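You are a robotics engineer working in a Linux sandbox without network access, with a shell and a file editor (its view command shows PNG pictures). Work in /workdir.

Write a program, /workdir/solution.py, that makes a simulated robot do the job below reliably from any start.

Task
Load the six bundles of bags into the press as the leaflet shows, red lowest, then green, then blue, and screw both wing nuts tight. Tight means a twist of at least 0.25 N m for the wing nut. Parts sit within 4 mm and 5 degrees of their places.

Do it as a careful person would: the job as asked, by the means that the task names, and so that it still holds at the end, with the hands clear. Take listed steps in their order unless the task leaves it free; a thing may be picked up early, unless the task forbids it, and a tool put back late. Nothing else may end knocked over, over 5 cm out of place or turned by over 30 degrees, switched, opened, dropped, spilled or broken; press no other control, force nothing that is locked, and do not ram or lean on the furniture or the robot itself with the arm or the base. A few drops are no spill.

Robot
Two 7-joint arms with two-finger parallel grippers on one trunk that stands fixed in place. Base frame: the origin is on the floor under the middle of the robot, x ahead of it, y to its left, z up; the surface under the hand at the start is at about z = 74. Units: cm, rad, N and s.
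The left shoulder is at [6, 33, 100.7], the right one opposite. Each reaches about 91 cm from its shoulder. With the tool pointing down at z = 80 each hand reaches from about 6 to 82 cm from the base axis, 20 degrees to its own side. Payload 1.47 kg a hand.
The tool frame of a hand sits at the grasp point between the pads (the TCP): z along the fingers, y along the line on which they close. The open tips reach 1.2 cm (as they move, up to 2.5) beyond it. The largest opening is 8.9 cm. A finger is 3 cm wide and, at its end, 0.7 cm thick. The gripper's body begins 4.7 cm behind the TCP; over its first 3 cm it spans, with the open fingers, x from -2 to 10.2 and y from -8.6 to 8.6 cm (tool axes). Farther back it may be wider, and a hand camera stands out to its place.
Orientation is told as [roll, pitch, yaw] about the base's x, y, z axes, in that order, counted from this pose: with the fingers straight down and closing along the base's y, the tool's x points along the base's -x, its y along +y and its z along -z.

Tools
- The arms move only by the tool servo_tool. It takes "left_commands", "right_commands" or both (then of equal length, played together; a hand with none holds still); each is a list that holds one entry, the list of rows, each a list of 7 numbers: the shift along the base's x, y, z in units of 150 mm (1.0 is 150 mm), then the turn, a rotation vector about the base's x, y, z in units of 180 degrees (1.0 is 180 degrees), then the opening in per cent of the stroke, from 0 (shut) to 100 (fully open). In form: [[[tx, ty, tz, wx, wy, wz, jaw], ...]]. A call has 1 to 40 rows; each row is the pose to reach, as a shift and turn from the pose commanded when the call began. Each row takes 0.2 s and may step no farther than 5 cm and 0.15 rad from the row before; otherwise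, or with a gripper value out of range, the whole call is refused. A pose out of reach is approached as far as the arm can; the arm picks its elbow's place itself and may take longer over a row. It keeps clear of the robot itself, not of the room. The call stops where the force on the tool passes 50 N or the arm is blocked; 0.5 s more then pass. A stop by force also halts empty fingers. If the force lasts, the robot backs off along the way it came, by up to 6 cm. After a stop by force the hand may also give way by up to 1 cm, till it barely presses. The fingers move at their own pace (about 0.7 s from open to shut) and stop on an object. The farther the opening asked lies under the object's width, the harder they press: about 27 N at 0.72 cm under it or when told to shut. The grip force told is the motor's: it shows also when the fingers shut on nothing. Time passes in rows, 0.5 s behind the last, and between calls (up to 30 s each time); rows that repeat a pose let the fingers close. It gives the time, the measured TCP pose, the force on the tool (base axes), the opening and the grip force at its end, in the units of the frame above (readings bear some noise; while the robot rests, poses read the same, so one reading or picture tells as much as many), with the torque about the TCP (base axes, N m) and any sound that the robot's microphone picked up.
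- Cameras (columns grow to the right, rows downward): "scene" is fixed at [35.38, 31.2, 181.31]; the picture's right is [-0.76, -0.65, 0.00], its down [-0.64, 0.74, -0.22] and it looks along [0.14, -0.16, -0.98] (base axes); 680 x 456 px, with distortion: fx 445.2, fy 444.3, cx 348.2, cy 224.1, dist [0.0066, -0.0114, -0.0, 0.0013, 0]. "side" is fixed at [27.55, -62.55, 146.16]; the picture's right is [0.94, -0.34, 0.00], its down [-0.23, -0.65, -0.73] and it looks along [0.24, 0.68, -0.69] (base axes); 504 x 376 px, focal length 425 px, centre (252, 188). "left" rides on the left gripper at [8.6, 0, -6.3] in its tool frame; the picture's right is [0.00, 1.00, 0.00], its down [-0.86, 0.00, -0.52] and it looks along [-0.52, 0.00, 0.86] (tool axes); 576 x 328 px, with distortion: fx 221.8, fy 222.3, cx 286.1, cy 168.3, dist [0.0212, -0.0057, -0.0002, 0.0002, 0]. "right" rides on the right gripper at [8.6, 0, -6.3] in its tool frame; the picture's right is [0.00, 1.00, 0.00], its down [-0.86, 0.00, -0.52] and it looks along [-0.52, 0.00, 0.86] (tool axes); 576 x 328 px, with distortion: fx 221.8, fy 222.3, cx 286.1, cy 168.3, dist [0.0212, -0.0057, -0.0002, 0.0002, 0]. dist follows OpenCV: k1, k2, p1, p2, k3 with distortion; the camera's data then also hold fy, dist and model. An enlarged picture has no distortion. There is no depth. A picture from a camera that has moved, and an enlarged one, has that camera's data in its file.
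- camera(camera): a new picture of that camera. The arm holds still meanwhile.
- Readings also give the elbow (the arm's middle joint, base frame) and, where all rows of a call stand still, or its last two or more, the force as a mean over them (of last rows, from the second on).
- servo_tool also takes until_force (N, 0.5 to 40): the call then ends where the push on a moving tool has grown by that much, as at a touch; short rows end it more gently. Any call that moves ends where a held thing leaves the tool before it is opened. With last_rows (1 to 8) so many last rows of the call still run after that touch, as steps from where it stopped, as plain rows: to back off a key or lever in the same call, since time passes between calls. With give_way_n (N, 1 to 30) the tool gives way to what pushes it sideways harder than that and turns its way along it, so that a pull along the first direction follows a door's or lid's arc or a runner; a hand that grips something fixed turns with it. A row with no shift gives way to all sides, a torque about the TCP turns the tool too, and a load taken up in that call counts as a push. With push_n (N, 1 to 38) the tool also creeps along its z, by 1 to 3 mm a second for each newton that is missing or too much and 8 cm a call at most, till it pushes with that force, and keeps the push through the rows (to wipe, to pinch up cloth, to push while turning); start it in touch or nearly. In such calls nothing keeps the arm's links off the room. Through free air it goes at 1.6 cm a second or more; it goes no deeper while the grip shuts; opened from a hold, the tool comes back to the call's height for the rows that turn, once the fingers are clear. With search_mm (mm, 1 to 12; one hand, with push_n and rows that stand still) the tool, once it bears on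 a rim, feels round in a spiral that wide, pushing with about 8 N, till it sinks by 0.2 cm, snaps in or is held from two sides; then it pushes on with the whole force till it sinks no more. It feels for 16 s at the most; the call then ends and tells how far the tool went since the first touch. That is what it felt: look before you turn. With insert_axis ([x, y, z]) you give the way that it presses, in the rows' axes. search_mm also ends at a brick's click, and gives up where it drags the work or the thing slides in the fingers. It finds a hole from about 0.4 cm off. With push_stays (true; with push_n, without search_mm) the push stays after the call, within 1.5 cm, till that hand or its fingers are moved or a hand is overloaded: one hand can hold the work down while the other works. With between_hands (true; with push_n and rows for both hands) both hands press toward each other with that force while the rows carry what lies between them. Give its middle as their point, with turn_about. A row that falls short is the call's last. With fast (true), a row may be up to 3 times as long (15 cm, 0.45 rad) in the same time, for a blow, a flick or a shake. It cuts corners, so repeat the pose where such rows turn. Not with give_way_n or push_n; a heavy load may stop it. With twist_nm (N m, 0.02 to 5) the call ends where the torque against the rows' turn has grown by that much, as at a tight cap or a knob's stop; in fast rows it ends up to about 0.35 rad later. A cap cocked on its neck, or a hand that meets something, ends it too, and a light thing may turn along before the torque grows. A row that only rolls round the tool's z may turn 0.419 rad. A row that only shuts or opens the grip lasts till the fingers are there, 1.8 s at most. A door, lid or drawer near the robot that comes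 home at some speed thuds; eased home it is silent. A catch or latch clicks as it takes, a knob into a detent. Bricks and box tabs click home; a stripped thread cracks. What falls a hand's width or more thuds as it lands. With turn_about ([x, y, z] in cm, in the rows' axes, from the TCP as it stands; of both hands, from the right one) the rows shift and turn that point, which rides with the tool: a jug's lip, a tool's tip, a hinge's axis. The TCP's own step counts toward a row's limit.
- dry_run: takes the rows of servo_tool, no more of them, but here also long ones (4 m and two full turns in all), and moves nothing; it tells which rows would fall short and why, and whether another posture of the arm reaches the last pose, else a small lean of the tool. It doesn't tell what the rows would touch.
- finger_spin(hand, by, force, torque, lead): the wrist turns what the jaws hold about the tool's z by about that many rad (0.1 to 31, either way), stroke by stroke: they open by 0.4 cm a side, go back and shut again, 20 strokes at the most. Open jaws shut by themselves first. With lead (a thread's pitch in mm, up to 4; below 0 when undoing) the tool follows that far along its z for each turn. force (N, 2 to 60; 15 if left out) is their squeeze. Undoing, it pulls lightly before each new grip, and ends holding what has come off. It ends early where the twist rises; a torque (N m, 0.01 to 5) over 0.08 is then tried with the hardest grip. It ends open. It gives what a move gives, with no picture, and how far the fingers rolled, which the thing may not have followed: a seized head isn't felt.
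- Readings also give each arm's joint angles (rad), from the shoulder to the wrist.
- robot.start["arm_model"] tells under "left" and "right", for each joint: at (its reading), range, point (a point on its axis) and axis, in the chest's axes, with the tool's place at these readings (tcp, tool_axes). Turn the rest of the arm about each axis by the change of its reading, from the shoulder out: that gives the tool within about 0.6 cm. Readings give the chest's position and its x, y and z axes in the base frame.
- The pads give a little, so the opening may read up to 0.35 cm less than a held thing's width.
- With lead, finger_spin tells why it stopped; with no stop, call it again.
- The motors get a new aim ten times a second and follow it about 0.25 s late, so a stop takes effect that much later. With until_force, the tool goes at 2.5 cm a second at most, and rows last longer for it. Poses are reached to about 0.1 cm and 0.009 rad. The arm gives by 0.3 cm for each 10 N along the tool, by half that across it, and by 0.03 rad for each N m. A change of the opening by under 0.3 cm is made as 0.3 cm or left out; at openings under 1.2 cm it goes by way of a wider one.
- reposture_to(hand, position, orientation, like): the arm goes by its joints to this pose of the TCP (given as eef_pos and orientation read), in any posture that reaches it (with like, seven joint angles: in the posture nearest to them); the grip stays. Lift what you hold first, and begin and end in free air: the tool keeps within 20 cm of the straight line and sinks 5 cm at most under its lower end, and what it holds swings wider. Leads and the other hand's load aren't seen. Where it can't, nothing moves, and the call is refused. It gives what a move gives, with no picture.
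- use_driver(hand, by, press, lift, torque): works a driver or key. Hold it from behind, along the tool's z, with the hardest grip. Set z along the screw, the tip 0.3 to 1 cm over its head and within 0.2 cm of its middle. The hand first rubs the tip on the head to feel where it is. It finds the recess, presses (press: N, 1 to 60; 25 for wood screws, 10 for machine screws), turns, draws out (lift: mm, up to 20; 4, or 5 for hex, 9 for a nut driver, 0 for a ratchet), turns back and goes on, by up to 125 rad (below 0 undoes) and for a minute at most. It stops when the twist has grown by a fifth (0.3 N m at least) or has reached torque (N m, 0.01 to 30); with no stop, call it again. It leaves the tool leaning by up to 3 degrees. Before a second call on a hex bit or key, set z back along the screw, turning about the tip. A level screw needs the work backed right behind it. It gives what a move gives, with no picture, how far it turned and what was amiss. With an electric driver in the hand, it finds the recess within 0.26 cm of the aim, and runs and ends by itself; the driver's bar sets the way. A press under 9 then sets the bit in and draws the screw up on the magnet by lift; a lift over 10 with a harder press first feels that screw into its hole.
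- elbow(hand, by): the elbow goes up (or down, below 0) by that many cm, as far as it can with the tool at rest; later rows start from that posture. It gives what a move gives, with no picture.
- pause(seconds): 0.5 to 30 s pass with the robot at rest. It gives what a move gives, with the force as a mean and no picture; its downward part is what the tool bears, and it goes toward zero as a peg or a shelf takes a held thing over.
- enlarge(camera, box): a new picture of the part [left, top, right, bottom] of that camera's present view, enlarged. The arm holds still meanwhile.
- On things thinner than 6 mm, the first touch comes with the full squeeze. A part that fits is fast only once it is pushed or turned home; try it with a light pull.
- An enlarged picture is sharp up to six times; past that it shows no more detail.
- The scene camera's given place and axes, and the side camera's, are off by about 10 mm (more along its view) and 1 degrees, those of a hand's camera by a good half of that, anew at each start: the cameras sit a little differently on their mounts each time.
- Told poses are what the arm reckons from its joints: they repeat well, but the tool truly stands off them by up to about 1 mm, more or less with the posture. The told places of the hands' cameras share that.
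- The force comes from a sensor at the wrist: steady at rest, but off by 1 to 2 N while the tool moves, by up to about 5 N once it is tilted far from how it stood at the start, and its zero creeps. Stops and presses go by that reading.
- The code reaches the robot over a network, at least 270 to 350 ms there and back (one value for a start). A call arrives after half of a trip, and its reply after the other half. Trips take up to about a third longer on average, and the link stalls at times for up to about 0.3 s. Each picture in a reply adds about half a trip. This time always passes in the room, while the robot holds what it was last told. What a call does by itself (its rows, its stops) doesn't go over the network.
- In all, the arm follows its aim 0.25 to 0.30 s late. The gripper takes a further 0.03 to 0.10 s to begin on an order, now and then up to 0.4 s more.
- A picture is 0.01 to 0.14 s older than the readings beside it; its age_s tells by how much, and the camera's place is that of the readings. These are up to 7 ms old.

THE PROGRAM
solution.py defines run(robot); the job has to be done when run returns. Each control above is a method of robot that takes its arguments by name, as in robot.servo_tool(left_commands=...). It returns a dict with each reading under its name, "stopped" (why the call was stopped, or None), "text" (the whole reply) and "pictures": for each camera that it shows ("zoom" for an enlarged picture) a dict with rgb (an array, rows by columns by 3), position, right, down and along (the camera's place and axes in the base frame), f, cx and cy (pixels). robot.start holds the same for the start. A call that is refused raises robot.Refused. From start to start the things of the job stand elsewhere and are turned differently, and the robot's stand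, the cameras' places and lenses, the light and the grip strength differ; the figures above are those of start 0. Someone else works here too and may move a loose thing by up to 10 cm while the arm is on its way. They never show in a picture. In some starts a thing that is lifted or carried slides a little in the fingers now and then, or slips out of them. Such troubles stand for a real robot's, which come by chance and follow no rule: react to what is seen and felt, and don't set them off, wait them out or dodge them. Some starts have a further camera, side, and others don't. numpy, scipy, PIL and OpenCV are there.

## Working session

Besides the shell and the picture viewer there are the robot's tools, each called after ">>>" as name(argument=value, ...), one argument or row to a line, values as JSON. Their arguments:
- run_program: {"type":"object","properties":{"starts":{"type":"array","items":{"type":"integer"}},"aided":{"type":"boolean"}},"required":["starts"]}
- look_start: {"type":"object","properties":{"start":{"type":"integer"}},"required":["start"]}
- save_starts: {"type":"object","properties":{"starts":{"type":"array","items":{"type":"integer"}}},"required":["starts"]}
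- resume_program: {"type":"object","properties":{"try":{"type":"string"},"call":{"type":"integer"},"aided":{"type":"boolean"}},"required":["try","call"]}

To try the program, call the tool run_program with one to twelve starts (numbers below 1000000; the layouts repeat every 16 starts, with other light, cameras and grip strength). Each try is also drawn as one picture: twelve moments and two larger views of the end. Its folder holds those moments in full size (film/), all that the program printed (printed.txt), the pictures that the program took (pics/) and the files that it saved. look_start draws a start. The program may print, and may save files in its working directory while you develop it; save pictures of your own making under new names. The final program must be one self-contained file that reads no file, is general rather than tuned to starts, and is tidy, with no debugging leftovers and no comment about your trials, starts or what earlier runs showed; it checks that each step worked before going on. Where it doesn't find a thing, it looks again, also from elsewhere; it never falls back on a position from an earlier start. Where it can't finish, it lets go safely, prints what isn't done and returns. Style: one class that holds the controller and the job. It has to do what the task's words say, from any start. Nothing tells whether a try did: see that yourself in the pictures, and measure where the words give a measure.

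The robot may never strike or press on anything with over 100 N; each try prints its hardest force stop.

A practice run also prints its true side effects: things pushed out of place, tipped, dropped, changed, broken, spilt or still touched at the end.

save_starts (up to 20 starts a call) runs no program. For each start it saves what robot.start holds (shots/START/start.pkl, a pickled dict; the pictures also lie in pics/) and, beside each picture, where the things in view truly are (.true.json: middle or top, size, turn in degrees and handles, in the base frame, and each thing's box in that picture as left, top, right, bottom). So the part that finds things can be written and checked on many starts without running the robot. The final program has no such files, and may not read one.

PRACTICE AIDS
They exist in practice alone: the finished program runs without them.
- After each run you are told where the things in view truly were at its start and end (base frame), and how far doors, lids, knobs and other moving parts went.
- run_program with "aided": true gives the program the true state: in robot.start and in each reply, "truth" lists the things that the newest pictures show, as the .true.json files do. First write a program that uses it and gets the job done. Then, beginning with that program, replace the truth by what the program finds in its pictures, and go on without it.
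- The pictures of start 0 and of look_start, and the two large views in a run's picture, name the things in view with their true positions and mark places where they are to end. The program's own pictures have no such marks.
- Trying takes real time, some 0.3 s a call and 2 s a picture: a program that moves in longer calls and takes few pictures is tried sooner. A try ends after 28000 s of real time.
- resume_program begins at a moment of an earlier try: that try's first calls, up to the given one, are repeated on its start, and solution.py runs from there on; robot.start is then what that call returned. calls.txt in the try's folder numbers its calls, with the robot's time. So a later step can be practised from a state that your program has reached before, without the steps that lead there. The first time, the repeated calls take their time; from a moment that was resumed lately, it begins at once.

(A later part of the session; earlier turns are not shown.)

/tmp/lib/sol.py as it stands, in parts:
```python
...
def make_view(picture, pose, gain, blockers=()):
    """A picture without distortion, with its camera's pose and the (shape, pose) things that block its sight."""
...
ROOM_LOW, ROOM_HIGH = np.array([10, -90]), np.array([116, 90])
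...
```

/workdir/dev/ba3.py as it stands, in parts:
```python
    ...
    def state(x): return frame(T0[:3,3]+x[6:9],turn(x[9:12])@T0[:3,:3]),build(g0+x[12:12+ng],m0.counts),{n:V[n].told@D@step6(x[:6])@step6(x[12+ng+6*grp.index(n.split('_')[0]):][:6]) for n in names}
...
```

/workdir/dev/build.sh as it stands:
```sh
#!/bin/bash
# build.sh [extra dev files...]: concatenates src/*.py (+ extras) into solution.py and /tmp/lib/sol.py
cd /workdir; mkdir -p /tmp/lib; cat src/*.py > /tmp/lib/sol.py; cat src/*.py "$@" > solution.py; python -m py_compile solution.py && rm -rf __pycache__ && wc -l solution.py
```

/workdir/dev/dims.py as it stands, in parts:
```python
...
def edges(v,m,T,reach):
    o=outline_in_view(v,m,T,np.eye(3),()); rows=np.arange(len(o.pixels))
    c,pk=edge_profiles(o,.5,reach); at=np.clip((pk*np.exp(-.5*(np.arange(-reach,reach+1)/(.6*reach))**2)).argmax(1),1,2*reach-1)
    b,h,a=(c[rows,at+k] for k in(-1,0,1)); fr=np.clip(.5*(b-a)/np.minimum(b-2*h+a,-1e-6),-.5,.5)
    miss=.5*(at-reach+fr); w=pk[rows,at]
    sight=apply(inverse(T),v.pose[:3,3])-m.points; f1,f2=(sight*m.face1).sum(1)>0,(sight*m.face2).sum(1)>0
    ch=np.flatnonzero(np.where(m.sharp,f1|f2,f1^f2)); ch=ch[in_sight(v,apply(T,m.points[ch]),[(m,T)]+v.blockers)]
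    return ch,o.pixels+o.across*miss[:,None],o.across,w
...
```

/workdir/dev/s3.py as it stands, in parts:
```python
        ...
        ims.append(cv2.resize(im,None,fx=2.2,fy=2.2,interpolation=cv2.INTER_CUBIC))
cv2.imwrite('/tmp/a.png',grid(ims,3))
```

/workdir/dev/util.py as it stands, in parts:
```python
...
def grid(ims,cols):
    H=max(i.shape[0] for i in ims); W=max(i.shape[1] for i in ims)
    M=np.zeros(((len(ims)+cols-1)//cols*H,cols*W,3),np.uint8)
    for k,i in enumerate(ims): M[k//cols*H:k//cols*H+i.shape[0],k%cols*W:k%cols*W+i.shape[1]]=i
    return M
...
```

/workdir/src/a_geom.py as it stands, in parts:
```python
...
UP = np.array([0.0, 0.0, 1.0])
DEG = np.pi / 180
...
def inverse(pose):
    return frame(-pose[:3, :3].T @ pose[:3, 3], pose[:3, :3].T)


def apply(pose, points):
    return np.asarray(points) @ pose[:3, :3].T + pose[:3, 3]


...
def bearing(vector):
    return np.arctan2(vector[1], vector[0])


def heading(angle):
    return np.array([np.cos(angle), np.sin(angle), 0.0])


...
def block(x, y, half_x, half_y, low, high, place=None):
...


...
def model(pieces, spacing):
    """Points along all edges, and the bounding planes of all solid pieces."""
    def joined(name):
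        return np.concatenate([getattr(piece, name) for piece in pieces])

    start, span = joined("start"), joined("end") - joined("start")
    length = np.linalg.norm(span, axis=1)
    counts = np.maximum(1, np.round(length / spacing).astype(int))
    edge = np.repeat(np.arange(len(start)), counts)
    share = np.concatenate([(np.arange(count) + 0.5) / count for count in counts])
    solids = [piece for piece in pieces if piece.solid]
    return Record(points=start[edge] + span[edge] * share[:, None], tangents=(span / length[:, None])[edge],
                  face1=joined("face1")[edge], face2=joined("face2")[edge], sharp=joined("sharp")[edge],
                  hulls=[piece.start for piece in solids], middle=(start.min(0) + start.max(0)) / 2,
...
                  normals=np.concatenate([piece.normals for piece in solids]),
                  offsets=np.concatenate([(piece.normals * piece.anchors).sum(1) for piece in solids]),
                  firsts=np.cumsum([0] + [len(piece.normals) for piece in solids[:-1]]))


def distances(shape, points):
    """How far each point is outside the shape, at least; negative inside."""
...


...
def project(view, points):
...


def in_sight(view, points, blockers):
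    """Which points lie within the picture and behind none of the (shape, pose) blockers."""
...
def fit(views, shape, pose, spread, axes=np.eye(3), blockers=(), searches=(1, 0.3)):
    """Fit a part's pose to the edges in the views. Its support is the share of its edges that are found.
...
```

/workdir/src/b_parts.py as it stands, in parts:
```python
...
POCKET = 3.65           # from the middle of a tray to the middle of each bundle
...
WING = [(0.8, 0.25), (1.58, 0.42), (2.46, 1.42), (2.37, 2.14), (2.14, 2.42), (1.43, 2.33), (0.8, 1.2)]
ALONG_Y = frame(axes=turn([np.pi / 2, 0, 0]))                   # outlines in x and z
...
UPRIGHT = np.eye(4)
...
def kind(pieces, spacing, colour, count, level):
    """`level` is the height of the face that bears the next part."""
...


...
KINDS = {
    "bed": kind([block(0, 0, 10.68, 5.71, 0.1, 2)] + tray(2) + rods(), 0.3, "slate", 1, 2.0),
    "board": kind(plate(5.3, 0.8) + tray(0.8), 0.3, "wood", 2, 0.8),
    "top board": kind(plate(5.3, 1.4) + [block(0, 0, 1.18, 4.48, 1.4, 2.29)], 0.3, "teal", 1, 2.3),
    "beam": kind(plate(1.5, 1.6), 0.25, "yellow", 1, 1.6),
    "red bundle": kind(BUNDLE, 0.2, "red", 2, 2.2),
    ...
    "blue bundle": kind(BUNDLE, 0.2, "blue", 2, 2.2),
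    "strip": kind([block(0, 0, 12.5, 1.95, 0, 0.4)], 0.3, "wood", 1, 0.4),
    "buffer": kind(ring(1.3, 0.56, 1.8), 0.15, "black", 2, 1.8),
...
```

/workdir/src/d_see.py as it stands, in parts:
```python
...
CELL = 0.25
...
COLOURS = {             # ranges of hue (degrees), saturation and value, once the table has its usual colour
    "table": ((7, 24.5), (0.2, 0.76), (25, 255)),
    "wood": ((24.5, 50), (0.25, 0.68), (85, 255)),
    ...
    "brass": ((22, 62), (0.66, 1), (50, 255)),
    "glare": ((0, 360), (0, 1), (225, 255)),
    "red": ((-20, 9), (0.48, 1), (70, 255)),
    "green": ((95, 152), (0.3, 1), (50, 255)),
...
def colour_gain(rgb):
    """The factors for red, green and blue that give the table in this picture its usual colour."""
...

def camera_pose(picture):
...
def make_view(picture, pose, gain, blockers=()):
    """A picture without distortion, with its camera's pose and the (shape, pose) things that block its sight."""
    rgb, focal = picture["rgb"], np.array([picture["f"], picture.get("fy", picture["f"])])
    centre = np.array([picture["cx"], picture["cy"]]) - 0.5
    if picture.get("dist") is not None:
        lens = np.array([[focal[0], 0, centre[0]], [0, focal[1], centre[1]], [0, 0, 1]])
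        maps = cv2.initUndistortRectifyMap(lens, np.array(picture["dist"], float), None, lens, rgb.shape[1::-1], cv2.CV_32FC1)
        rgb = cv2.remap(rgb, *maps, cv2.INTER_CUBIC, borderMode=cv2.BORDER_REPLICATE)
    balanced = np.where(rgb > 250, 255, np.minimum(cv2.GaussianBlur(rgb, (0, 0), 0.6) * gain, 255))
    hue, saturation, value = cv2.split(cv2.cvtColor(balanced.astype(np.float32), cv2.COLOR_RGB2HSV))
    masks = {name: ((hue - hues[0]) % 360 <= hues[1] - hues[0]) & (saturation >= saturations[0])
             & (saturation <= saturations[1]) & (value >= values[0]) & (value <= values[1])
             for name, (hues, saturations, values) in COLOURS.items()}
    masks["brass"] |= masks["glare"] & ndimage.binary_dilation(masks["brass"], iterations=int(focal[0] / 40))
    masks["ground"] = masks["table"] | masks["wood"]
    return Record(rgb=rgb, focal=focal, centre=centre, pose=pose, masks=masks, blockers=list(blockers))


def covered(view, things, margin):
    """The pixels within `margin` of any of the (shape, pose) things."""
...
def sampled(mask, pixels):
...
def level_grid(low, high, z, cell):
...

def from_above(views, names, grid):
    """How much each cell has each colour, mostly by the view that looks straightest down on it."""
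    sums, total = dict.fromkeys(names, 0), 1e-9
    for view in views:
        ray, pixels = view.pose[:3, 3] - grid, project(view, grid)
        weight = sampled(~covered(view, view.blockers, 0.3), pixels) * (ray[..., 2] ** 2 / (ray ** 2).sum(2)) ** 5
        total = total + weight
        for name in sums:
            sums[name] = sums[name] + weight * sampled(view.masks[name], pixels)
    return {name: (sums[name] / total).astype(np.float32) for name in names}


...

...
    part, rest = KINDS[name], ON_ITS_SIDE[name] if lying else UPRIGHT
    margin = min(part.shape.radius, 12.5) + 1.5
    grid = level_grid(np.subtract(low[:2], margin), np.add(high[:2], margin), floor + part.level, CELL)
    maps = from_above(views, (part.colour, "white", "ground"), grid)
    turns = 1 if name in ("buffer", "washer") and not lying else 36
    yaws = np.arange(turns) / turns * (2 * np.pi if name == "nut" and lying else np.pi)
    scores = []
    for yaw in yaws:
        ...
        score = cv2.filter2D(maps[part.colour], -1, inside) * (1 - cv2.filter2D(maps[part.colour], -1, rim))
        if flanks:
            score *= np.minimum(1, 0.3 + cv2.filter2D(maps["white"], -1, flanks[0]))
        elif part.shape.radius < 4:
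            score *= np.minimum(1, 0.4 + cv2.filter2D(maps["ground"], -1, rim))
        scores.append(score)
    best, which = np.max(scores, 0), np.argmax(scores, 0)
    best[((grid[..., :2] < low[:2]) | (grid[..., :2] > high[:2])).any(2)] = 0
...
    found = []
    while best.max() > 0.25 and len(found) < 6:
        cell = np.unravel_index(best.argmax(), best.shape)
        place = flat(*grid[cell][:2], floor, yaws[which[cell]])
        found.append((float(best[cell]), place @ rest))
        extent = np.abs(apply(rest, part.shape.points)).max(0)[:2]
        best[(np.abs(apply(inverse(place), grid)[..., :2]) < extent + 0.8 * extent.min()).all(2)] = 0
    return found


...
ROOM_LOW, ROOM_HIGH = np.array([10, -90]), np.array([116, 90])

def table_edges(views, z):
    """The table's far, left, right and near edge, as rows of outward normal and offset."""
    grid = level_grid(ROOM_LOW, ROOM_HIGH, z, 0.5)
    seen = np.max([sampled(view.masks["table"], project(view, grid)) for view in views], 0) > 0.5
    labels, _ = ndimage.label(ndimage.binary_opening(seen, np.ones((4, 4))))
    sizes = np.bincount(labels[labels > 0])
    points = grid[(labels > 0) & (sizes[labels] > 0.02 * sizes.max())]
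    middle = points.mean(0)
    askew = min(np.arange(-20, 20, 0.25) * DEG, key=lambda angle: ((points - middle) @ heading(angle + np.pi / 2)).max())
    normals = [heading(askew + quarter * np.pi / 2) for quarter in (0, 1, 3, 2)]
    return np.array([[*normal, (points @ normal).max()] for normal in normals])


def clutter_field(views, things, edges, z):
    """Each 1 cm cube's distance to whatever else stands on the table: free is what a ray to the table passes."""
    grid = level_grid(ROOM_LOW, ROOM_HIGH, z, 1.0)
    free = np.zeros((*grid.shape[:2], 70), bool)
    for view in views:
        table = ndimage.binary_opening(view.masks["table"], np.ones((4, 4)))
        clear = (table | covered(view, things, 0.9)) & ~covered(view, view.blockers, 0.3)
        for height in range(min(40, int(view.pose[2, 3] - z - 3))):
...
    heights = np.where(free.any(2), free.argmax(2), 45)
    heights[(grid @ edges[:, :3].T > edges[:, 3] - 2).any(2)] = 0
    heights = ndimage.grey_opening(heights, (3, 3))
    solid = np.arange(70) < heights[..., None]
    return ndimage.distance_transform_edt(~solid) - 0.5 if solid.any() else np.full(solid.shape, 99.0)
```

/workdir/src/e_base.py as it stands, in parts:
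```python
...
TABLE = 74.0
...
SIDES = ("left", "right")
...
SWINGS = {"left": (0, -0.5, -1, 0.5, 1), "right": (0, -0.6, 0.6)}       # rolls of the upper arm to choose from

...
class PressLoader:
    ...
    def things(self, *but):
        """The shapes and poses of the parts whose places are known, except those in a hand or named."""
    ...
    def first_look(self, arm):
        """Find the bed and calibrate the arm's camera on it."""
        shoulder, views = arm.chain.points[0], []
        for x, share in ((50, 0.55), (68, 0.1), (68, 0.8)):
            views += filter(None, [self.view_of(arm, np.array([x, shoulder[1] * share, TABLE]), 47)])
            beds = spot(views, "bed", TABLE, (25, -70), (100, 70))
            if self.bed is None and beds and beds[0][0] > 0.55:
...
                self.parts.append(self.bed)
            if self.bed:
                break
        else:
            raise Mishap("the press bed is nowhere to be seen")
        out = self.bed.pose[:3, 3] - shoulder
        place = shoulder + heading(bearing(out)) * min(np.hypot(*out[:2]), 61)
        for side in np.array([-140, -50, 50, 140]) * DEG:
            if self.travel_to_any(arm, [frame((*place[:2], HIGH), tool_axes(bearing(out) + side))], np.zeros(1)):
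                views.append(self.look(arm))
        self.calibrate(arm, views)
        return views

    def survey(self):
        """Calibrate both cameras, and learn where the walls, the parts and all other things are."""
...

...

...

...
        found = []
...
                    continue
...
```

```bash
cd /workdir && python - <<'E'
p='src/b_parts.py'; s=open(p).read()
s=s.replace('kind([block(0, 0, 12, 1.75, 0, 0.8)], 0.3, "wood", 1, 0.8)','kind([block(0, 0, 12.5, 1.95, 0, 0.4)], 0.3, "wood", 1, 0.4)')
s=s.replace('''WING = [''','''PEG = 1.8               # how high the pegs on the strip hold the washers
WING = [''')
open(p,'w').write(s)

p='src/d_see.py'; s=open(p).read()
s=s.replace('''def from_above(views, names, grid):''','''def from_above(views, names, grid):''')
s=s.replace('''def spot(views, name, floor, low, high, lying=False):
    """Where, between two corners, such a part may rest at this height: (score, pose), the best first."""''','''def spot(views, name, floor, low, high, lying=False, taken=()):
    """Where, between two corners and beside the taken things, such a part may rest: (score, pose), best first."""''')
s=s.replace('''    found = []
    while best.max() > 0.25''','''    for shape, pose in taken:
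        best[(np.abs(apply(inverse(pose), grid) - shape.middle) < shape.size / 2 + (0.5, 0.5, 3)).all(2)] = 0
    found = []
    while best.max() > 0.25''')
open(p,'w').write(s)

p='src/a_geom.py'; s=open(p).read()
s=s.replace('''                  radius=np.linalg.norm(np.ptp(start, axis=0)) / 2,''','''                  size=np.ptp(start, axis=0), radius=np.linalg.norm(np.ptp(start, axis=0)) / 2,''')
open(p,'w').write(s)

p='src/e_base.py'; s=open(p).read()
i=s.index('    def take_stock(')
s=s[:i]+'''    def resting(self, name, pose, views, blockers):
        """Fit a part that rests near this pose to the better of the two nearest views."""
        shape = KINDS[name].shape
        middle = apply(pose, shape.middle)
        views = [view for view in views if in_sight(view, middle[None], view.blockers)[0]]
        views.sort(key=lambda view: np.linalg.norm(view.pose[:3, 3] - middle))
        spread = [0.35, 0.35, 0.05, 0.2 * DEG, 0.2 * DEG, (3 if shape.radius > 4 else 10) * DEG]
        fits = [fit([view], shape, pose, spread, blockers=blockers) for view in views[:2]]
        return max(fits, key=lambda each: each.support * each.points ** 0.3, default=Record(support=0.0, points=0))

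    def take_stock(self, name, views, low=(18, -75), high=(100, 70)):
        """Add the missing parts of this kind that the views show between two corners."""
        def missing():
            return KINDS[name].count - sum(part.name == name for part in self.parts)

        strips = [part for part in self.parts if part.name == "strip"]
        found = []
        for height, lying in RESTS.get(name, [(0, False)]) if missing() else ():
            taken = self.things(*(strips if KINDS[name].shape.radius < 4 else ()))
            for score, guess in spot(views, name, TABLE + height, low, high, lying, taken):
                if name == "washer" and strips and (height == PEG) != (
                        distances(KINDS["strip"].shape, apply(inverse(strips[0].pose), [(*guess[:2, 3], TABLE)]))[0] < 0.5):
                    continue
                seen = self.resting(name, guess, views, self.things())
                if score * seen.support ** 2 > 0.27:
                    found.append((score * seen.support ** 2, seen.pose))
        for _, pose in sorted(found, key=lambda each: -each[0]):
            middle = apply(pose, KINDS[name].shape.middle)
            if missing() and all(np.linalg.norm(middle - apply(part.pose, KINDS[name].shape.middle)) > 2.5
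                                 for part in self.parts if part.name == name):
                self.parts.append(Record(name=name, pose=pose, seat=None))
'''
s=s.replace('''SWINGS = {''','''RESTS = {               # how the small parts may rest: height over the table, and whether on their side
    "washer": [(PEG, False), (0, False)], "buffer": [(0, False), (0, True)], "nut": [(0, True), (0, False)]}
SWINGS = {''')
s=s.replace('self.bed = Record(name="bed", pose=beds[0][1])','self.bed = Record(name="bed", pose=beds[0][1], seat=UPRIGHT)')
open(p,'w').write(s)
E
cat > dev/r1.py <<'E'


import pickle, time, traceback
def run(robot):
    P = PressLoader(robot); t = time.process_time()
    try:
        views = P.survey()
    except Exception:
        traceback.print_exc(); return
    print('cpu', round(time.process_time() - t), 'sim', P.state['time_s'], 'views', len(views), 'parts', len(P.parts))
    for v in views: v.masks = None
    d = {k: v for k, v in P.__dict__.items() if k not in ('robot',)}
    d['state'] = {k: v for k, v in d['state'].items() if k != 'pictures'}
    pickle.dump(dict(world=d, views=views, start=dict(robot.start)), open('world.pkl', 'wb'))
E
dev/build.sh dev/r1.py
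```

```text
985 solution.py
```

>>> run_program(
  starts=[0,1,3,7],
)

```text
start 0: the program ran to its end; ended at 64 s after 30 calls; force stops 0; side effects: none; picture: runs/011_start0/film.png
truly, at the start (base frame, cm): press bed middle [63.4, 10.9, 83.1], turned -85.0 degrees; red banded bundle middle [62.8, 47.6, 75.1], turned 90.0 degrees; red banded bundle middle [59.4, -16.8, 75.1], turned 83.0 degrees; press board middle [43.3, 35.3, 74.8], turned 105.0 degrees; green banded bundle middle [60.2, -7.4, 75.1], turned -109.0 degrees; green banded bundle middle [59.5, 36.5, 75.1], turned -46.0 degrees; press board middle [36.0, -20.0, 74.8], turned 129.0 degrees; blue banded bundle middle [63.6, 26.4, 75.1], turned -93.0 degrees; blue banded bundle middle [67.3, -26.2, 75.1], turned 0.0 degrees; top board middle [40.8, 10.2, 75.1], turned -126.0 degrees; press beam middle [74.3, 35.8, 74.8], turned -92.0 degrees; rubber buffer middle [73.9, 17.6, 74.9], turned 142.0 degrees; rubber buffer middle [73.7, 8.2, 74.9], turned 12.0 degrees; washer middle [74.6, -6.3, 75.9], turned -90.0 degrees; washer middle [74.6, -12.3, 75.9], turned -90.0 degrees; wing nut middle [84.9, -7.7, 74.9], turned 64.0 degrees
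truly, at the end (base frame, cm): press bed middle [63.4, 10.9, 83.1], turned -85.0 degrees; red banded bundle middle [62.8, 47.6, 75.1], turned 90.0 degrees; red banded bundle middle [59.4, -16.8, 75.1], turned 83.0 degrees; press board middle [43.3, 35.3, 74.8], turned 105.0 degrees; green banded bundle middle [60.2, -7.4, 75.1], turned -109.0 degrees; green banded bundle middle [59.5, 36.5, 75.1], turned -46.0 degrees; press board middle [36.0, -20.0, 74.8], turned 129.0 degrees; blue banded bundle middle [63.6, 26.4, 75.1], turned -93.0 degrees; blue banded bundle middle [67.3, -26.2, 75.1], turned 0.0 degrees; top board middle [40.8, 10.2, 75.1], turned -126.0 degrees; press beam middle [74.3, 35.8, 74.8], turned -92.0 degrees; rubber buffer middle [73.9, 17.6, 74.9], turned 142.0 degrees; rubber buffer middle [73.7, 8.2, 74.9], turned 12.0 degrees; washer middle [74.6, -6.3, 75.9], turned -90.0 degrees; washer middle [74.6, -12.3, 75.9], turned -90.0 degrees; wing nut middle [84.9, -7.7, 74.9], turned 64.0 degrees
cpu 29 sim 63.8 views 14 parts 18

start 1: the program ran to its end; ended at 69 s after 33 calls; force stops 0; side effects: none; picture: runs/011_start1/film.png
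truly, at the start (base frame, cm): press bed middle [64.5, 4.2, 83.1], turned -90.0 degrees; red banded bundle middle [62.0, 36.4, 75.1], turned -85.0 degrees; red banded bundle middle [84.5, -28.6, 75.1], turned 66.0 degrees; press board middle [42.2, 35.5, 74.8], turned 129.0 degrees; green banded bundle middle [74.7, 8.0, 75.1], turned -178.0 degrees; green banded bundle middle [64.5, 26.4, 75.1], turned -8.0 degrees; press board middle [37.5, -16.9, 74.8], turned -48.0 degrees; blue banded bundle middle [63.2, 44.2, 75.1], turned 90.0 degrees; blue banded bundle middle [63.2, -34.2, 75.1], turned -96.0 degrees; top board middle [42.7, 14.1, 75.1], turned 12.0 degrees; press beam middle [74.1, 28.3, 74.8], turned -89.0 degrees; rubber buffer middle [47.5, 0.2, 74.9], turned 123.0 degrees; rubber buffer middle [62.3, -21.2, 74.9], turned 19.0 degrees; washer middle [74.9, -10.3, 75.9], turned -91.0 degrees; washer middle [74.7, -16.3, 75.9], turned -91.0 degrees; wing nut middle [54.7, -10.6, 74.9], turned 112.0 degrees
truly, at the end (base frame, cm): press bed middle [64.5, 4.2, 83.1], turned -90.0 degrees; red banded bundle middle [62.0, 36.4, 75.1], turned -85.0 degrees; red banded bundle middle [84.5, -28.6, 75.1], turned 66.0 degrees; press board middle [42.2, 35.5, 74.8], turned 129.0 degrees; green banded bundle middle [74.7, 8.0, 75.1], turned -178.0 degrees; green banded bundle middle [64.5, 26.4, 75.1], turned -8.0 degrees; press board middle [37.5, -16.9, 74.8], turned -48.0 degrees; blue banded bundle middle [63.2, 44.2, 75.1], turned 90.0 degrees; blue banded bundle middle [63.2, -34.2, 75.1], turned -96.0 degrees; top board middle [42.7, 14.1, 75.1], turned 12.0 degrees; press beam middle [74.1, 28.3, 74.8], turned -89.0 degrees; rubber buffer middle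 [47.5, 0.2, 74.9], turned 123.0 degrees; rubber buffer middle [62.3, -21.2, 74.9], turned 19.0 degrees; washer middle [74.9, -10.3, 75.9], turned -91.0 degrees; washer middle [74.7, -16.3, 75.9], turned -91.0 degrees; wing nut middle [54.7, -10.6, 74.9], turned 112.0 degrees
cpu 30 sim 68.7 views 14 parts 18

start 3: the program ran to its end; ended at 66 s after 32 calls; force stops 0; side effects: none; picture: runs/011_start3/film.png
truly, at the start (base frame, cm): press bed middle [64.1, 1.1, 83.1], turned -93.0 degrees; red banded bundle middle [63.5, 42.3, 75.1], turned -100.0 degrees; red banded bundle middle [83.8, -41.1, 75.1], turned -37.0 degrees; press board middle [45.0, 32.2, 74.8], turned 63.0 degrees; green banded bundle middle [56.1, -40.2, 75.1], turned 100.0 degrees; green banded bundle middle [63.0, 32.9, 75.1], turned -111.0 degrees; press board middle [36.7, -18.4, 74.8], turned -1.0 degrees; blue banded bundle middle [68.1, 22.5, 75.1], turned 64.0 degrees; blue banded bundle middle [60.1, -17.4, 75.1], turned -171.0 degrees; top board middle [50.8, 4.2, 75.1], turned -90.0 degrees; press beam middle [82.2, 33.9, 74.8], turned 63.0 degrees; rubber buffer middle [59.7, 17.9, 74.9], turned -94.0 degrees; rubber buffer middle [37.2, 4.1, 74.9], turned 25.0 degrees; washer middle [74.6, -11.3, 75.9], turned -90.0 degrees; washer middle [74.6, -17.3, 75.9], turned -90.0 degrees; wing nut middle [58.5, -29.8, 74.9], turned 102.0 degrees
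truly, at the end (base frame, cm): press bed middle [64.1, 1.1, 83.1], turned -93.0 degrees; red banded bundle middle [63.5, 42.3, 75.1], turned -100.0 degrees; red banded bundle middle [83.8, -41.1, 75.1], turned -37.0 degrees; press board middle [45.0, 32.2, 74.8], turned 63.0 degrees; green banded bundle middle [56.1, -40.2, 75.1], turned 100.0 degrees; green banded bundle middle [63.0, 32.9, 75.1], turned -111.0 degrees; press board middle [36.7, -18.4, 74.8], turned -1.0 degrees; blue banded bundle middle [68.1, 22.5, 75.1], turned 64.0 degrees; blue banded bundle middle [60.1, -17.4, 75.1], turned -171.0 degrees; top board middle [50.8, 4.2, 75.1], turned -90.0 degrees; press beam middle [82.2, 33.9, 74.8], turned 63.0 degrees; rubber buffer middle [59.7, 17.9, 74.9], turned -94.0 degrees; rubber buffer middle [37.2, 4.1, 74.9], turned 25.0 degrees; washer middle [74.6, -11.3, 75.9], turned -90.0 degrees; washer middle [74.6, -17.3, 75.9], turned -90.0 degrees; wing nut middle [58.5, -29.8, 74.9], turned 102.0 degrees
cpu 30 sim 65.6 views 14 parts 18

start 7: the program ran to its end; ended at 70 s after 33 calls; force stops 0; side effects: none; picture: runs/011_start7/film.png
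truly, at the start (base frame, cm): press bed middle [64.9, 4.2, 83.1], turned -92.0 degrees; red banded bundle middle [85.3, 39.0, 75.1], turned 120.0 degrees; red banded bundle middle [64.8, -12.2, 75.1], turned -109.0 degrees; press board middle [42.4, 26.3, 74.8], turned -151.0 degrees; green banded bundle middle [88.6, -29.4, 75.1], turned 7.0 degrees; green banded bundle middle [65.3, 41.3, 75.1], turned 109.0 degrees; press board middle [47.6, -20.5, 74.8], turned 92.0 degrees; blue banded bundle middle [62.7, 24.6, 75.1], turned -90.0 degrees; blue banded bundle middle [64.6, -26.3, 75.1], turned -51.0 degrees; top board middle [48.0, 3.8, 75.1], turned -93.0 degrees; press beam middle [74.2, 29.2, 74.8], turned -90.0 degrees; rubber buffer middle [60.7, 33.5, 74.9], turned 180.0 degrees; rubber buffer middle [76.1, -1.9, 74.9], turned -75.0 degrees; washer middle [74.6, -11.3, 75.9], turned -90.0 degrees; washer middle [74.6, -17.3, 75.9], turned -90.0 degrees; wing nut middle [63.7, -36.6, 74.9], turned 27.0 degrees
truly, at the end (base frame, cm): press bed middle [64.9, 4.2, 83.1], turned -92.0 degrees; red banded bundle middle [85.3, 39.0, 75.1], turned 120.0 degrees; red banded bundle middle [64.8, -12.2, 75.1], turned -109.0 degrees; press board middle [42.4, 26.3, 74.8], turned -151.0 degrees; green banded bundle middle [88.6, -29.4, 75.1], turned 7.0 degrees; green banded bundle middle [65.3, 41.3, 75.1], turned 109.0 degrees; press board middle [47.6, -20.5, 74.8], turned 92.0 degrees; blue banded bundle middle [62.7, 24.6, 75.1], turned -90.0 degrees; blue banded bundle middle [64.6, -26.3, 75.1], turned -51.0 degrees; top board middle [48.0, 3.8, 75.1], turned -93.0 degrees; press beam middle [74.2, 29.2, 74.8], turned -90.0 degrees; rubber buffer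 middle [60.7, 33.5, 74.9], turned 180.0 degrees; rubber buffer middle [76.1, -1.9, 74.9], turned -75.0 degrees; washer middle [74.6, -11.3, 75.9], turned -90.0 degrees; washer middle [74.6, -17.3, 75.9], turned -90.0 degrees; wing nut middle [63.7, -36.6, 74.9], turned 27.0 degrees
cpu 30 sim 69.4 views 14 parts 18
```

```bash
cd /workdir && cat >> dev/util.py <<'E'
def load_world(path):
    D=pickle.load(open(path,'rb'))
    P=PressLoader.__new__(PressLoader); P.__dict__.update(D['world']); P.robot=Record(start=D.get('start'))
    return P,D
def top(P,sc=3.6,extra=()):
    H=(P.clutter<0).sum(2)
    im=cv2.applyColorMap(np.clip(H*5,0,255).astype(np.uint8),cv2.COLORMAP_JET); im[H==0]=255
    im=cv2.resize(im[::-1,::-1],None,fx=sc,fy=sc,interpolation=cv2.INTER_NEAREST).copy()
    px=lambda p: np.c_[(ROOM_HIGH[1]-.5-p[:,1])*sc,(ROOM_HIGH[0]-.5-p[:,0])*sc].astype(np.int32)
    col=dict(slate=(120,100,80),wood=(100,170,220),teal=(150,150,0),yellow=(0,210,230),red=(0,0,255),green=(0,170,0),blue=(255,0,0),black=(0,0,0),white=(160,160,160),brass=(0,110,170))
    for p in P.parts:
        for h in KINDS[p.name].shape.hulls: cv2.fillConvexPoly(im,cv2.convexHull(px(apply(p.pose,h))),col[KINDS[p.name].colour])
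    for sh,T in extra:
        for h in sh.hulls: cv2.polylines(im,[cv2.convexHull(px(apply(T,h)))],True,(255,0,255))
    for e in P.edges:
        n=e[:3]; t=np.cross(UP,n); a=px(np.array([n*e[3]-200*t,n*e[3]+200*t])); cv2.line(im,tuple(map(int,a[0])),tuple(map(int,a[1])),(0,0,0))
    return im[:,int(20*sc):]
E
cat > dev/s5.py <<'E'
from util import *
ims=[]
for f in sys.argv[1:]:
    P,D=load_world(f+'/world.pkl'); im=top(P,2.8 if len(sys.argv)>5 else 4).copy(); cv2.putText(im,f.split('_')[-1],(5,im.shape[0]-5),0,.5,(0,0,0)); ims.append(im); print(f,P.edges[:,3],np.degrees(bearing(P.edges[0])).round(1),len(P.parts))
cv2.imwrite('/tmp/a.png',grid(ims,2 if len(ims)<5 else 3))
E
cd dev; python s5.py ../runs/011*
```

```text
../runs/011_start0 [109.846  55.566  89.282 -12.667] -2.0 18
../runs/011_start1 [103.755  46.763  91.02  -15.84 ] 0.8 18
../runs/011_start3 [107.088  46.725  93.317 -10.427] 2.5 18
../runs/011_start7 [108.637  50.001  89.363 -16.61 ] -1.8 18
```

View /tmp/a.png

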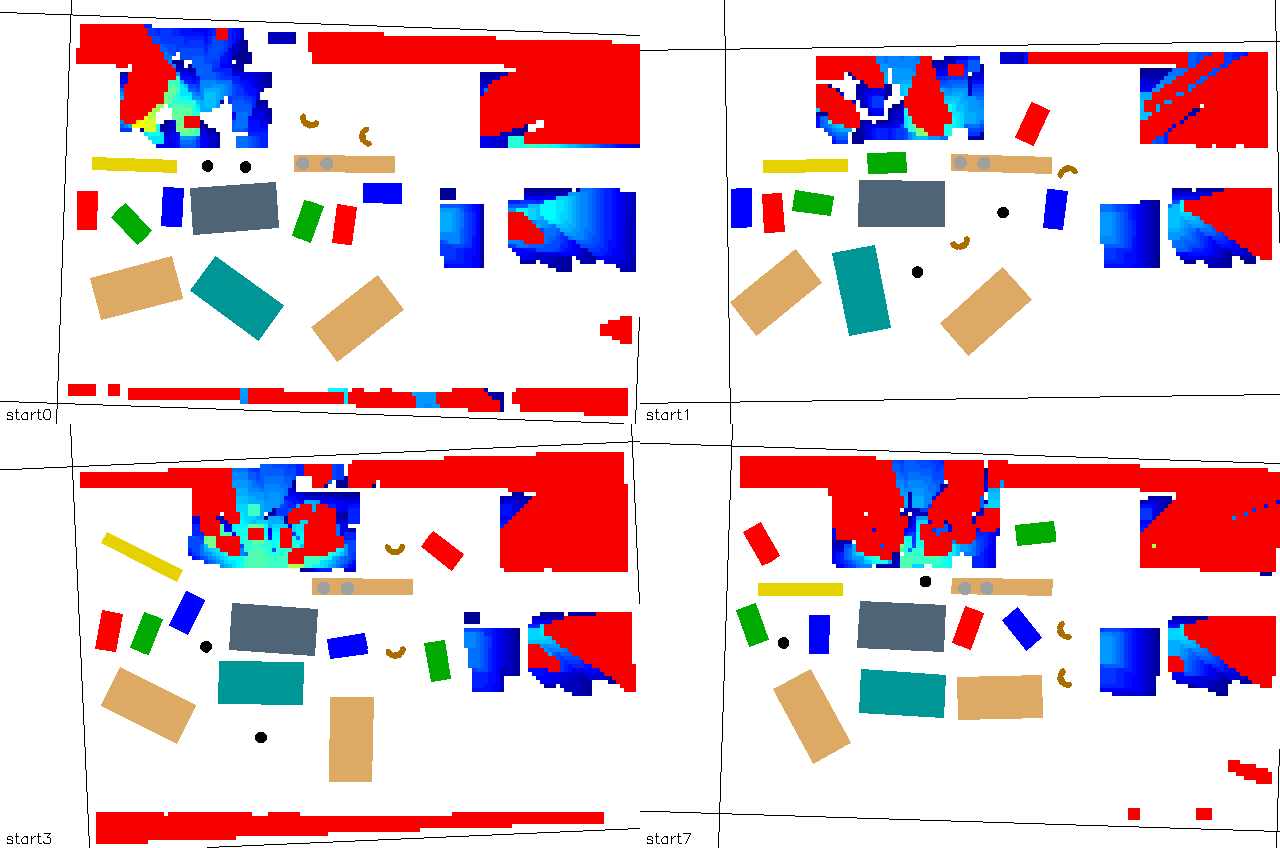

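```bash
cd /workdir/dev && cat > s6.py <<'E'
from util import *
P,D=load_world(sys.argv[1]+'/world.pkl')
ims=[]
for k,v in enumerate(D['views']):
    if k in (0,1,5,6,7,12,13,4):
        arm=P.arms[k>=7]
        w=make_view(dict(rgb=v.rgb,f=v.focal[0],cx=0,cy=0),v.pose,arm.gain)
        im=v.rgb[:,:,::-1].copy(); m=w.masks['table']; im[m]=(im[m]*.5+(0,127,0)).astype(np.uint8)
        cv2.putText(im,f'{k} {v.pose[:3,3].round()}',(5,15),0,.5,(255,0,255)); ims.append(cv2.resize(im,None,fx=.8,fy=.8))
cv2.imwrite('/tmp/a.png',grid(ims,3))
E
python s6.py ../runs/011_start0
```

```text
(no output)
```

View /tmp/a.png

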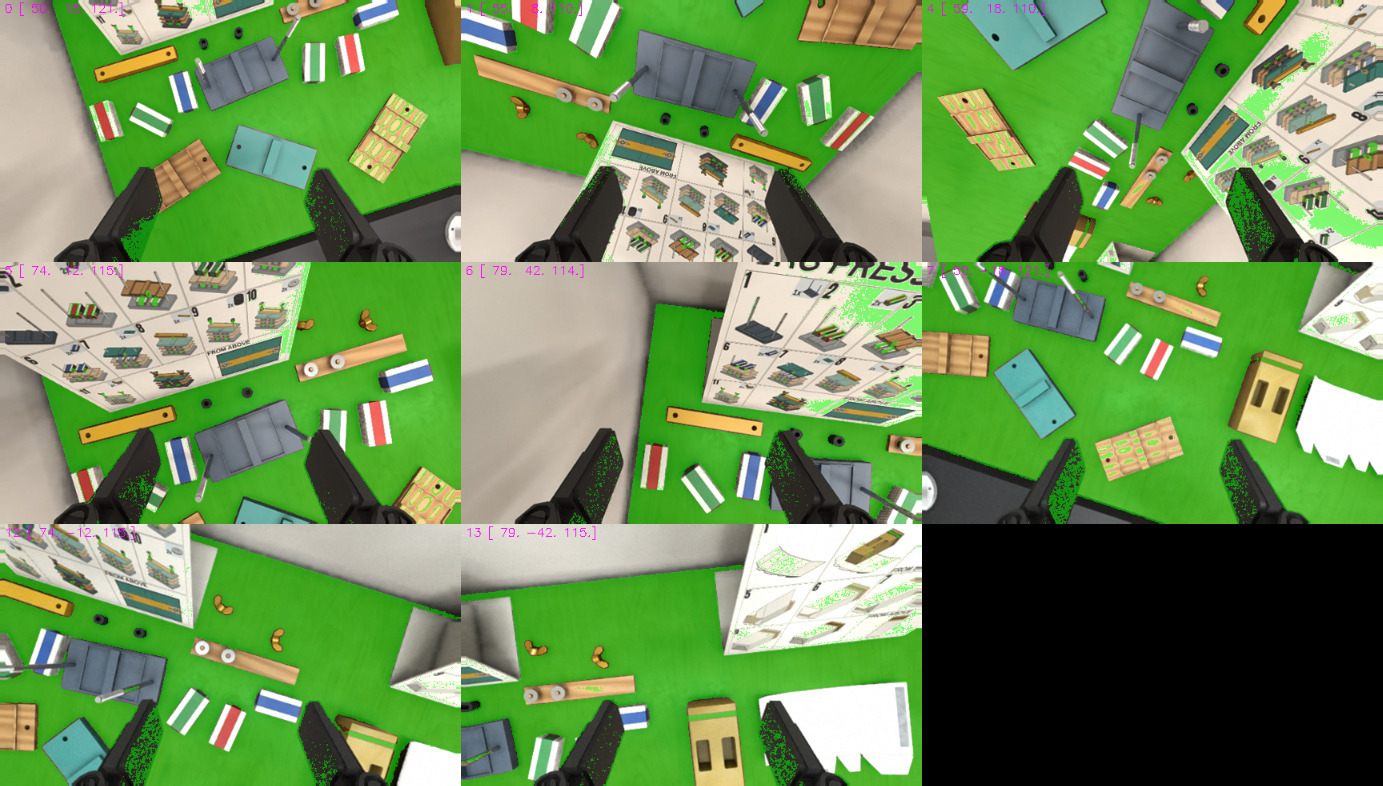

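```bash
cd /workdir && python - <<'E'
p='src/d_see.py'; s=open(p).read()
s=s.replace('''"table": ((7, 24.5), (0.2, 0.76), (25, 255)),''','''"table": ((7, 24.5), (0.24, 0.76), (35, 195)),''')
s=s.replace('''    "glare": ((0, 360), (0, 1), (225, 255)),
''','')
s=s.replace('''    balanced = np.where(rgb > 250, 255, np.minimum(cv2.GaussianBlur(rgb, (0, 0), 0.6) * gain, 255))
''','''    smooth = cv2.GaussianBlur(rgb, (0, 0), 0.6)
    balanced = np.where(smooth.min(2, keepdims=True) > 235, 255, np.minimum(smooth * gain, 255))
''')
s=s.replace('''    masks["brass"] |= masks["glare"] & ndimage.binary_dilation(masks["brass"], iterations=int(focal[0] / 40))
    masks["ground"] = masks["table"] | masks["wood"]
    return Record(rgb=rgb, focal=focal, centre=centre, pose=pose, masks=masks, blockers=list(blockers))
''','''    glare = (value > 225) | (smooth.max(2) > 245)
    masks["brass"] |= glare & ndimage.binary_dilation(masks["brass"], iterations=int(focal[0] / 40))
    masks["ground"] = masks["table"] | masks["wood"]
    view = Record(rgb=rgb, focal=focal, centre=centre, pose=pose, masks=masks, blockers=list(blockers))
    masks["open"] = ~covered(view, blockers, 0.3)
    masks["bare"] = ndimage.binary_opening(masks["table"], np.ones((5, 5))) & masks["open"]
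    return view
''')
s=s.replace('''sampled(~covered(view, view.blockers, 0.3), pixels)''','''sampled(view.masks["open"], pixels)''')
i=s.index('def table_edges')
s=s[:i]+'''def table_edges(views, z):
    """The table's far, left, right and near edge, as rows of outward normal and offset."""
    grid = level_grid(ROOM_LOW, ROOM_HIGH, z, 0.5)
    seen = np.max([sampled(view.masks["bare"], project(view, grid)) for view in views], 0) > 0.5
    labels, _ = ndimage.label(ndimage.binary_opening(seen, np.ones((4, 4))))
    sizes = np.bincount(labels[labels > 0])
    points = grid[(labels > 0) & (sizes[labels] > 0.02 * sizes.max())]
    middle = points.mean(0)
    askew = min(np.arange(-20, 20, 0.25) * DEG, key=lambda angle: ((points - middle) @ heading(angle + np.pi / 2)).max())
    normals = [heading(askew + quarter * np.pi / 2) for quarter in (0, 1, 3, 2)]
    return np.array([[*normal, (points @ normal).max()] for normal in normals])


def clutter_field(views, things, edges, z):
    """Each 1 cm cube's distance to whatever else stands on the table: free is what a ray to the table passes."""
    grid = level_grid(ROOM_LOW, ROOM_HIGH, z, 1.0)
    free, seen = np.zeros((*grid.shape[:2], 36), bool), False
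    for view in views:
        clear = view.masks["bare"] | covered(view, things, 0.9) & view.masks["open"]
        seen = seen | (sampled(view.masks["open"], project(view, grid)) > 0.5)
        for height in range(min(36, int(view.pose[2, 3] - z - 3))):
            free[..., height] |= sampled(clear, project(view, grid + UP * height)) > 0.5
    heights = np.where(free.any(2), free.argmax(2), np.where(seen, 36, 18))
    heights[(grid @ edges[:, :3].T > edges[:, 3] - 2).any(2)] = 0
    heights = ndimage.grey_closing(ndimage.grey_opening(heights, (3, 3)), (4, 4))
    solid = np.arange(70) < heights[..., None]
    return ndimage.distance_transform_edt(~solid) - 0.5 if solid.any() else np.full(solid.shape, 99.0)
'''
open(p,'w').write(s)
E
dev/build.sh dev/r1.py
cat >> dev/util.py <<'E'
def remask(P,views):
    out=[]
    for k,v in enumerate(views):
        arm=P.arms[getattr(v,'arm',int(k>=len(views)//2))]
        w=make_view(dict(rgb=v.rgb,f=v.focal[0],fy=v.focal[1],cx=v.centre[0]+.5,cy=v.centre[1]+.5),v.pose,arm.gain,v.blockers); out.append(w)
    return out
E
cat > dev/s5.py <<'E'
from util import *
ims=[]
for f in sys.argv[1:]:
    P,D=load_world(f+'/world.pkl'); views=remask(P,D['views'])
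    e0=table_edges([make_view(each, camera_pose(each), colour_gain(each["rgb"])) for each in D['start']['pictures'].values()], TABLE)
    P.edges=table_edges(views,TABLE); P.clutter=clutter_field(views,P.things(),P.edges,TABLE)
    im=top(P,2.8 if len(sys.argv)>5 else 4).copy(); cv2.putText(im,f.split('_')[-1],(5,im.shape[0]-5),0,.5,(0,0,0)); ims.append(im); print(f,P.edges[:,3],np.degrees(bearing(P.edges[0])).round(1),len(P.parts),e0[:,3],np.degrees(bearing(e0[0])).round(1))
    D['world'].update(edges=P.edges,clutter=P.clutter); pickle.dump(D,open('/tmp/world_'+f.split('start')[-1]+'.pkl','wb'))
cv2.imwrite('/tmp/a.png',grid(ims,2 if len(ims)<5 else 3))
E
cd dev; python s5.py ../runs/011*
```

```text
989 solution.py
../runs/011_start0 [ 99.489  53.29   89.744 -18.518] -0.8 18 [100.   52.5  85.5 -19. ] 0.0
../runs/011_start1 [100.074  46.763  91.013 -17.32 ] 0.8 18 [101.   47.5  88.  -17.5] 0.0
../runs/011_start3 [100.061  47.263  91.013 -16.82 ] 0.8 18 [101.48   46.298  90.308 -18.079] 1.2
../runs/011_start7 [100.094  47.243  91.007 -17.089] 0.8 18 [103.321  45.455  94.037 -15.762] 3.0
```

View /tmp/a.png

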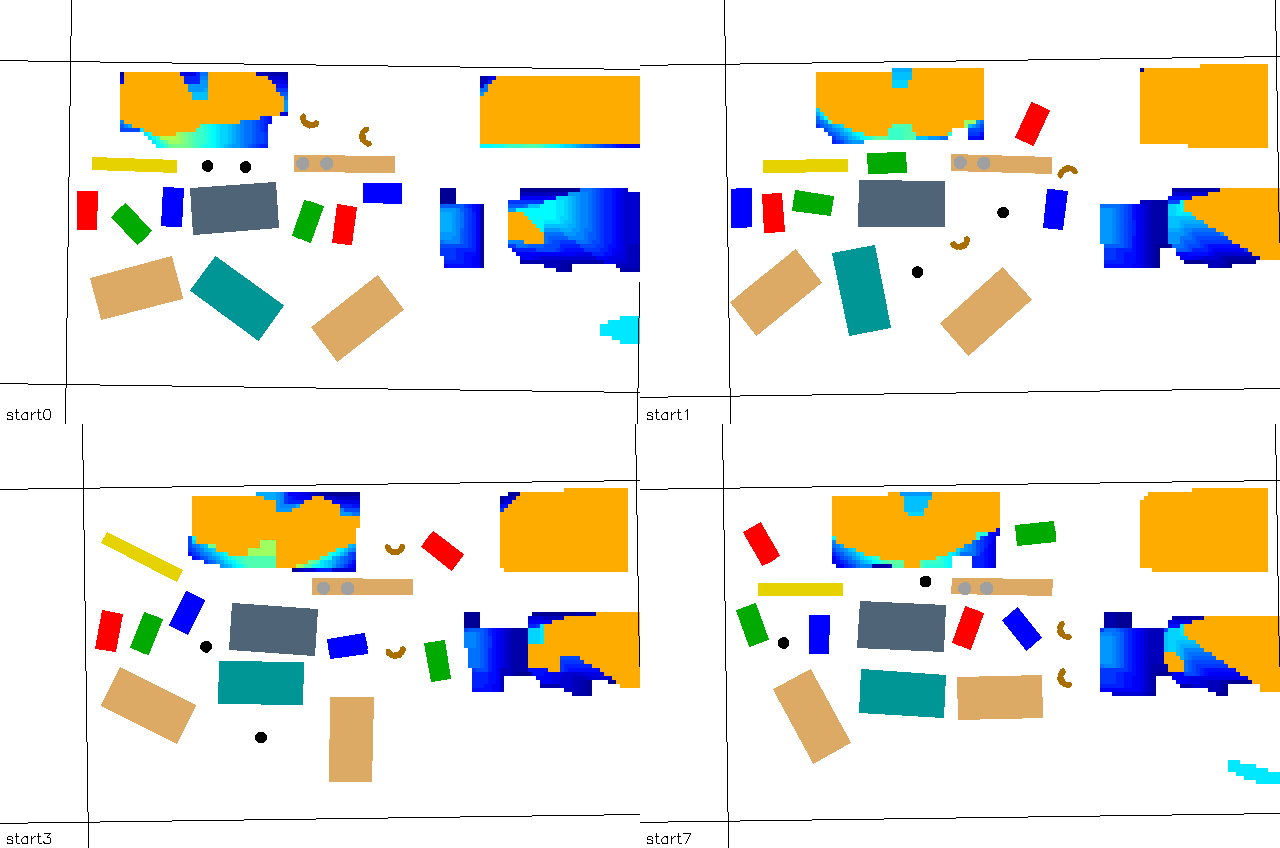

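```bash
cd /workdir && python - <<'E'
p='src/d_see.py'; s=open(p).read()
i=s.index('def table_edges')
s=s[:i]+'''def table_edges(views, z):
    """The table's far, left, right and near edge, as rows of outward normal and offset."""
    grid = level_grid(ROOM_LOW, ROOM_HIGH, z, CELL)
    seen = np.max([sampled(view.masks["bare"], project(view, grid)) for view in views], 0) > 0.5
    labels, _ = ndimage.label(ndimage.binary_opening(seen, np.ones((8, 8))))
    sizes = np.bincount(labels[labels > 0])
    table = (labels > 0) & (sizes[labels] > 0.02 * sizes.max())
    border = grid[table & ~ndimage.binary_erosion(table)]

    def edges_at(askew):
        normals = np.array([heading(askew + quarter * np.pi / 2) for quarter in (0, 1, 3, 2)])
        return np.c_[normals, (border @ normals.T).max(0)]

    return max(map(edges_at, np.arange(-20, 20, 0.2) * DEG),
               key=lambda edges: np.exp(2 * (border @ edges[:, :3].T - edges[:, 3])).sum())


def clutter_field(views, things, edges, z):
    """Each 1 cm cube's distance to whatever else stands on the table: free is what a ray to the table passes."""
    grid = level_grid(ROOM_LOW, ROOM_HIGH, z, 1.0)
    free, seen = np.zeros((*grid.shape[:2], 36), bool), False
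    for view in views:
        seen = seen | (sampled(view.masks["open"], project(view, grid)) > 0.5)
        for height in range(min(36, int(view.pose[2, 3] - z - 3))):
            free[..., height] |= sampled(view.masks["bare"], project(view, grid + UP * height)) > 0.5
    heights = np.where(free.any(2), free.argmax(2), np.where(seen, 36, 18))
    heights[(grid @ edges[:, :3].T > edges[:, 3] - 2).any(2)] = 0
    for shape, pose in things:
        heights[beside(shape, pose, grid, 1.0)] = 0
    heights = ndimage.grey_closing(ndimage.grey_opening(heights, (3, 3)), (4, 4))
    solid = np.arange(70) < heights[..., None]
    return ndimage.distance_transform_edt(~solid) - 0.5 if solid.any() else np.full(solid.shape, 99.0)
'''
s=s.replace('''        best[(np.abs(apply(inverse(pose), grid) - shape.middle) < shape.size / 2 + (0.5, 0.5, 3)).all(2)] = 0''','''        best[beside(shape, pose, grid, 0.5)] = 0''')
s=s.replace('''def from_above(''','''def beside(shape, pose, points, margin):
    """Which points lie within the margin of a level shape's box, as seen from above."""
    points = np.where(UP, apply(pose, shape.middle), points)
    return (np.abs(apply(inverse(pose), points) - shape.middle) < shape.size / 2 + margin).all(-1)


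def from_above(''')
s=s.replace('''        extent = np.abs(apply(rest, part.shape.points)).max(0)[:2]
        best[(np.abs(apply(inverse(place), grid)[..., :2]) < extent + 0.8 * extent.min()).all(2)] = 0''','''        best[beside(part.shape, place @ rest, grid, 0.4 * part.shape.size[:2].min())] = 0''')
open(p,'w').write(s)
p='src/e_base.py'; s=open(p).read()
s=s.replace('''                if name == "washer" and strips and (height == PEG) != (
                        distances(KINDS["strip"].shape, apply(inverse(strips[0].pose), [(*guess[:2, 3], TABLE)]))[0] < 0.5):
''','''                if name == "washer" and strips and (height == PEG) != beside(KINDS["strip"].shape, strips[0].pose, guess[:3, 3], 0):
''')
open(p,'w').write(s)
E
dev/build.sh dev/r1.py; cd dev; python s5.py ../runs/011*
```

```text
998 solution.py
../runs/011_start0 [ 99.395  53.268  89.799 -18.546] -0.6 18 [100.25  52.75  85.75 -19.  ] -0.0
../runs/011_start1 [ 99.25  47.5   90.   -18.25] -0.0 18 [100.886  47.305  88.815 -17.8  ] 0.6
../runs/011_start3 [ 99.25  48.    90.   -18.25] -0.0 18 [101.224  47.21   90.008 -18.705] 0.4
../runs/011_start7 [ 99.729  48.618  89.793 -18.389] -0.6 18 [101.    49.75  90.   -19.75] -0.0
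```

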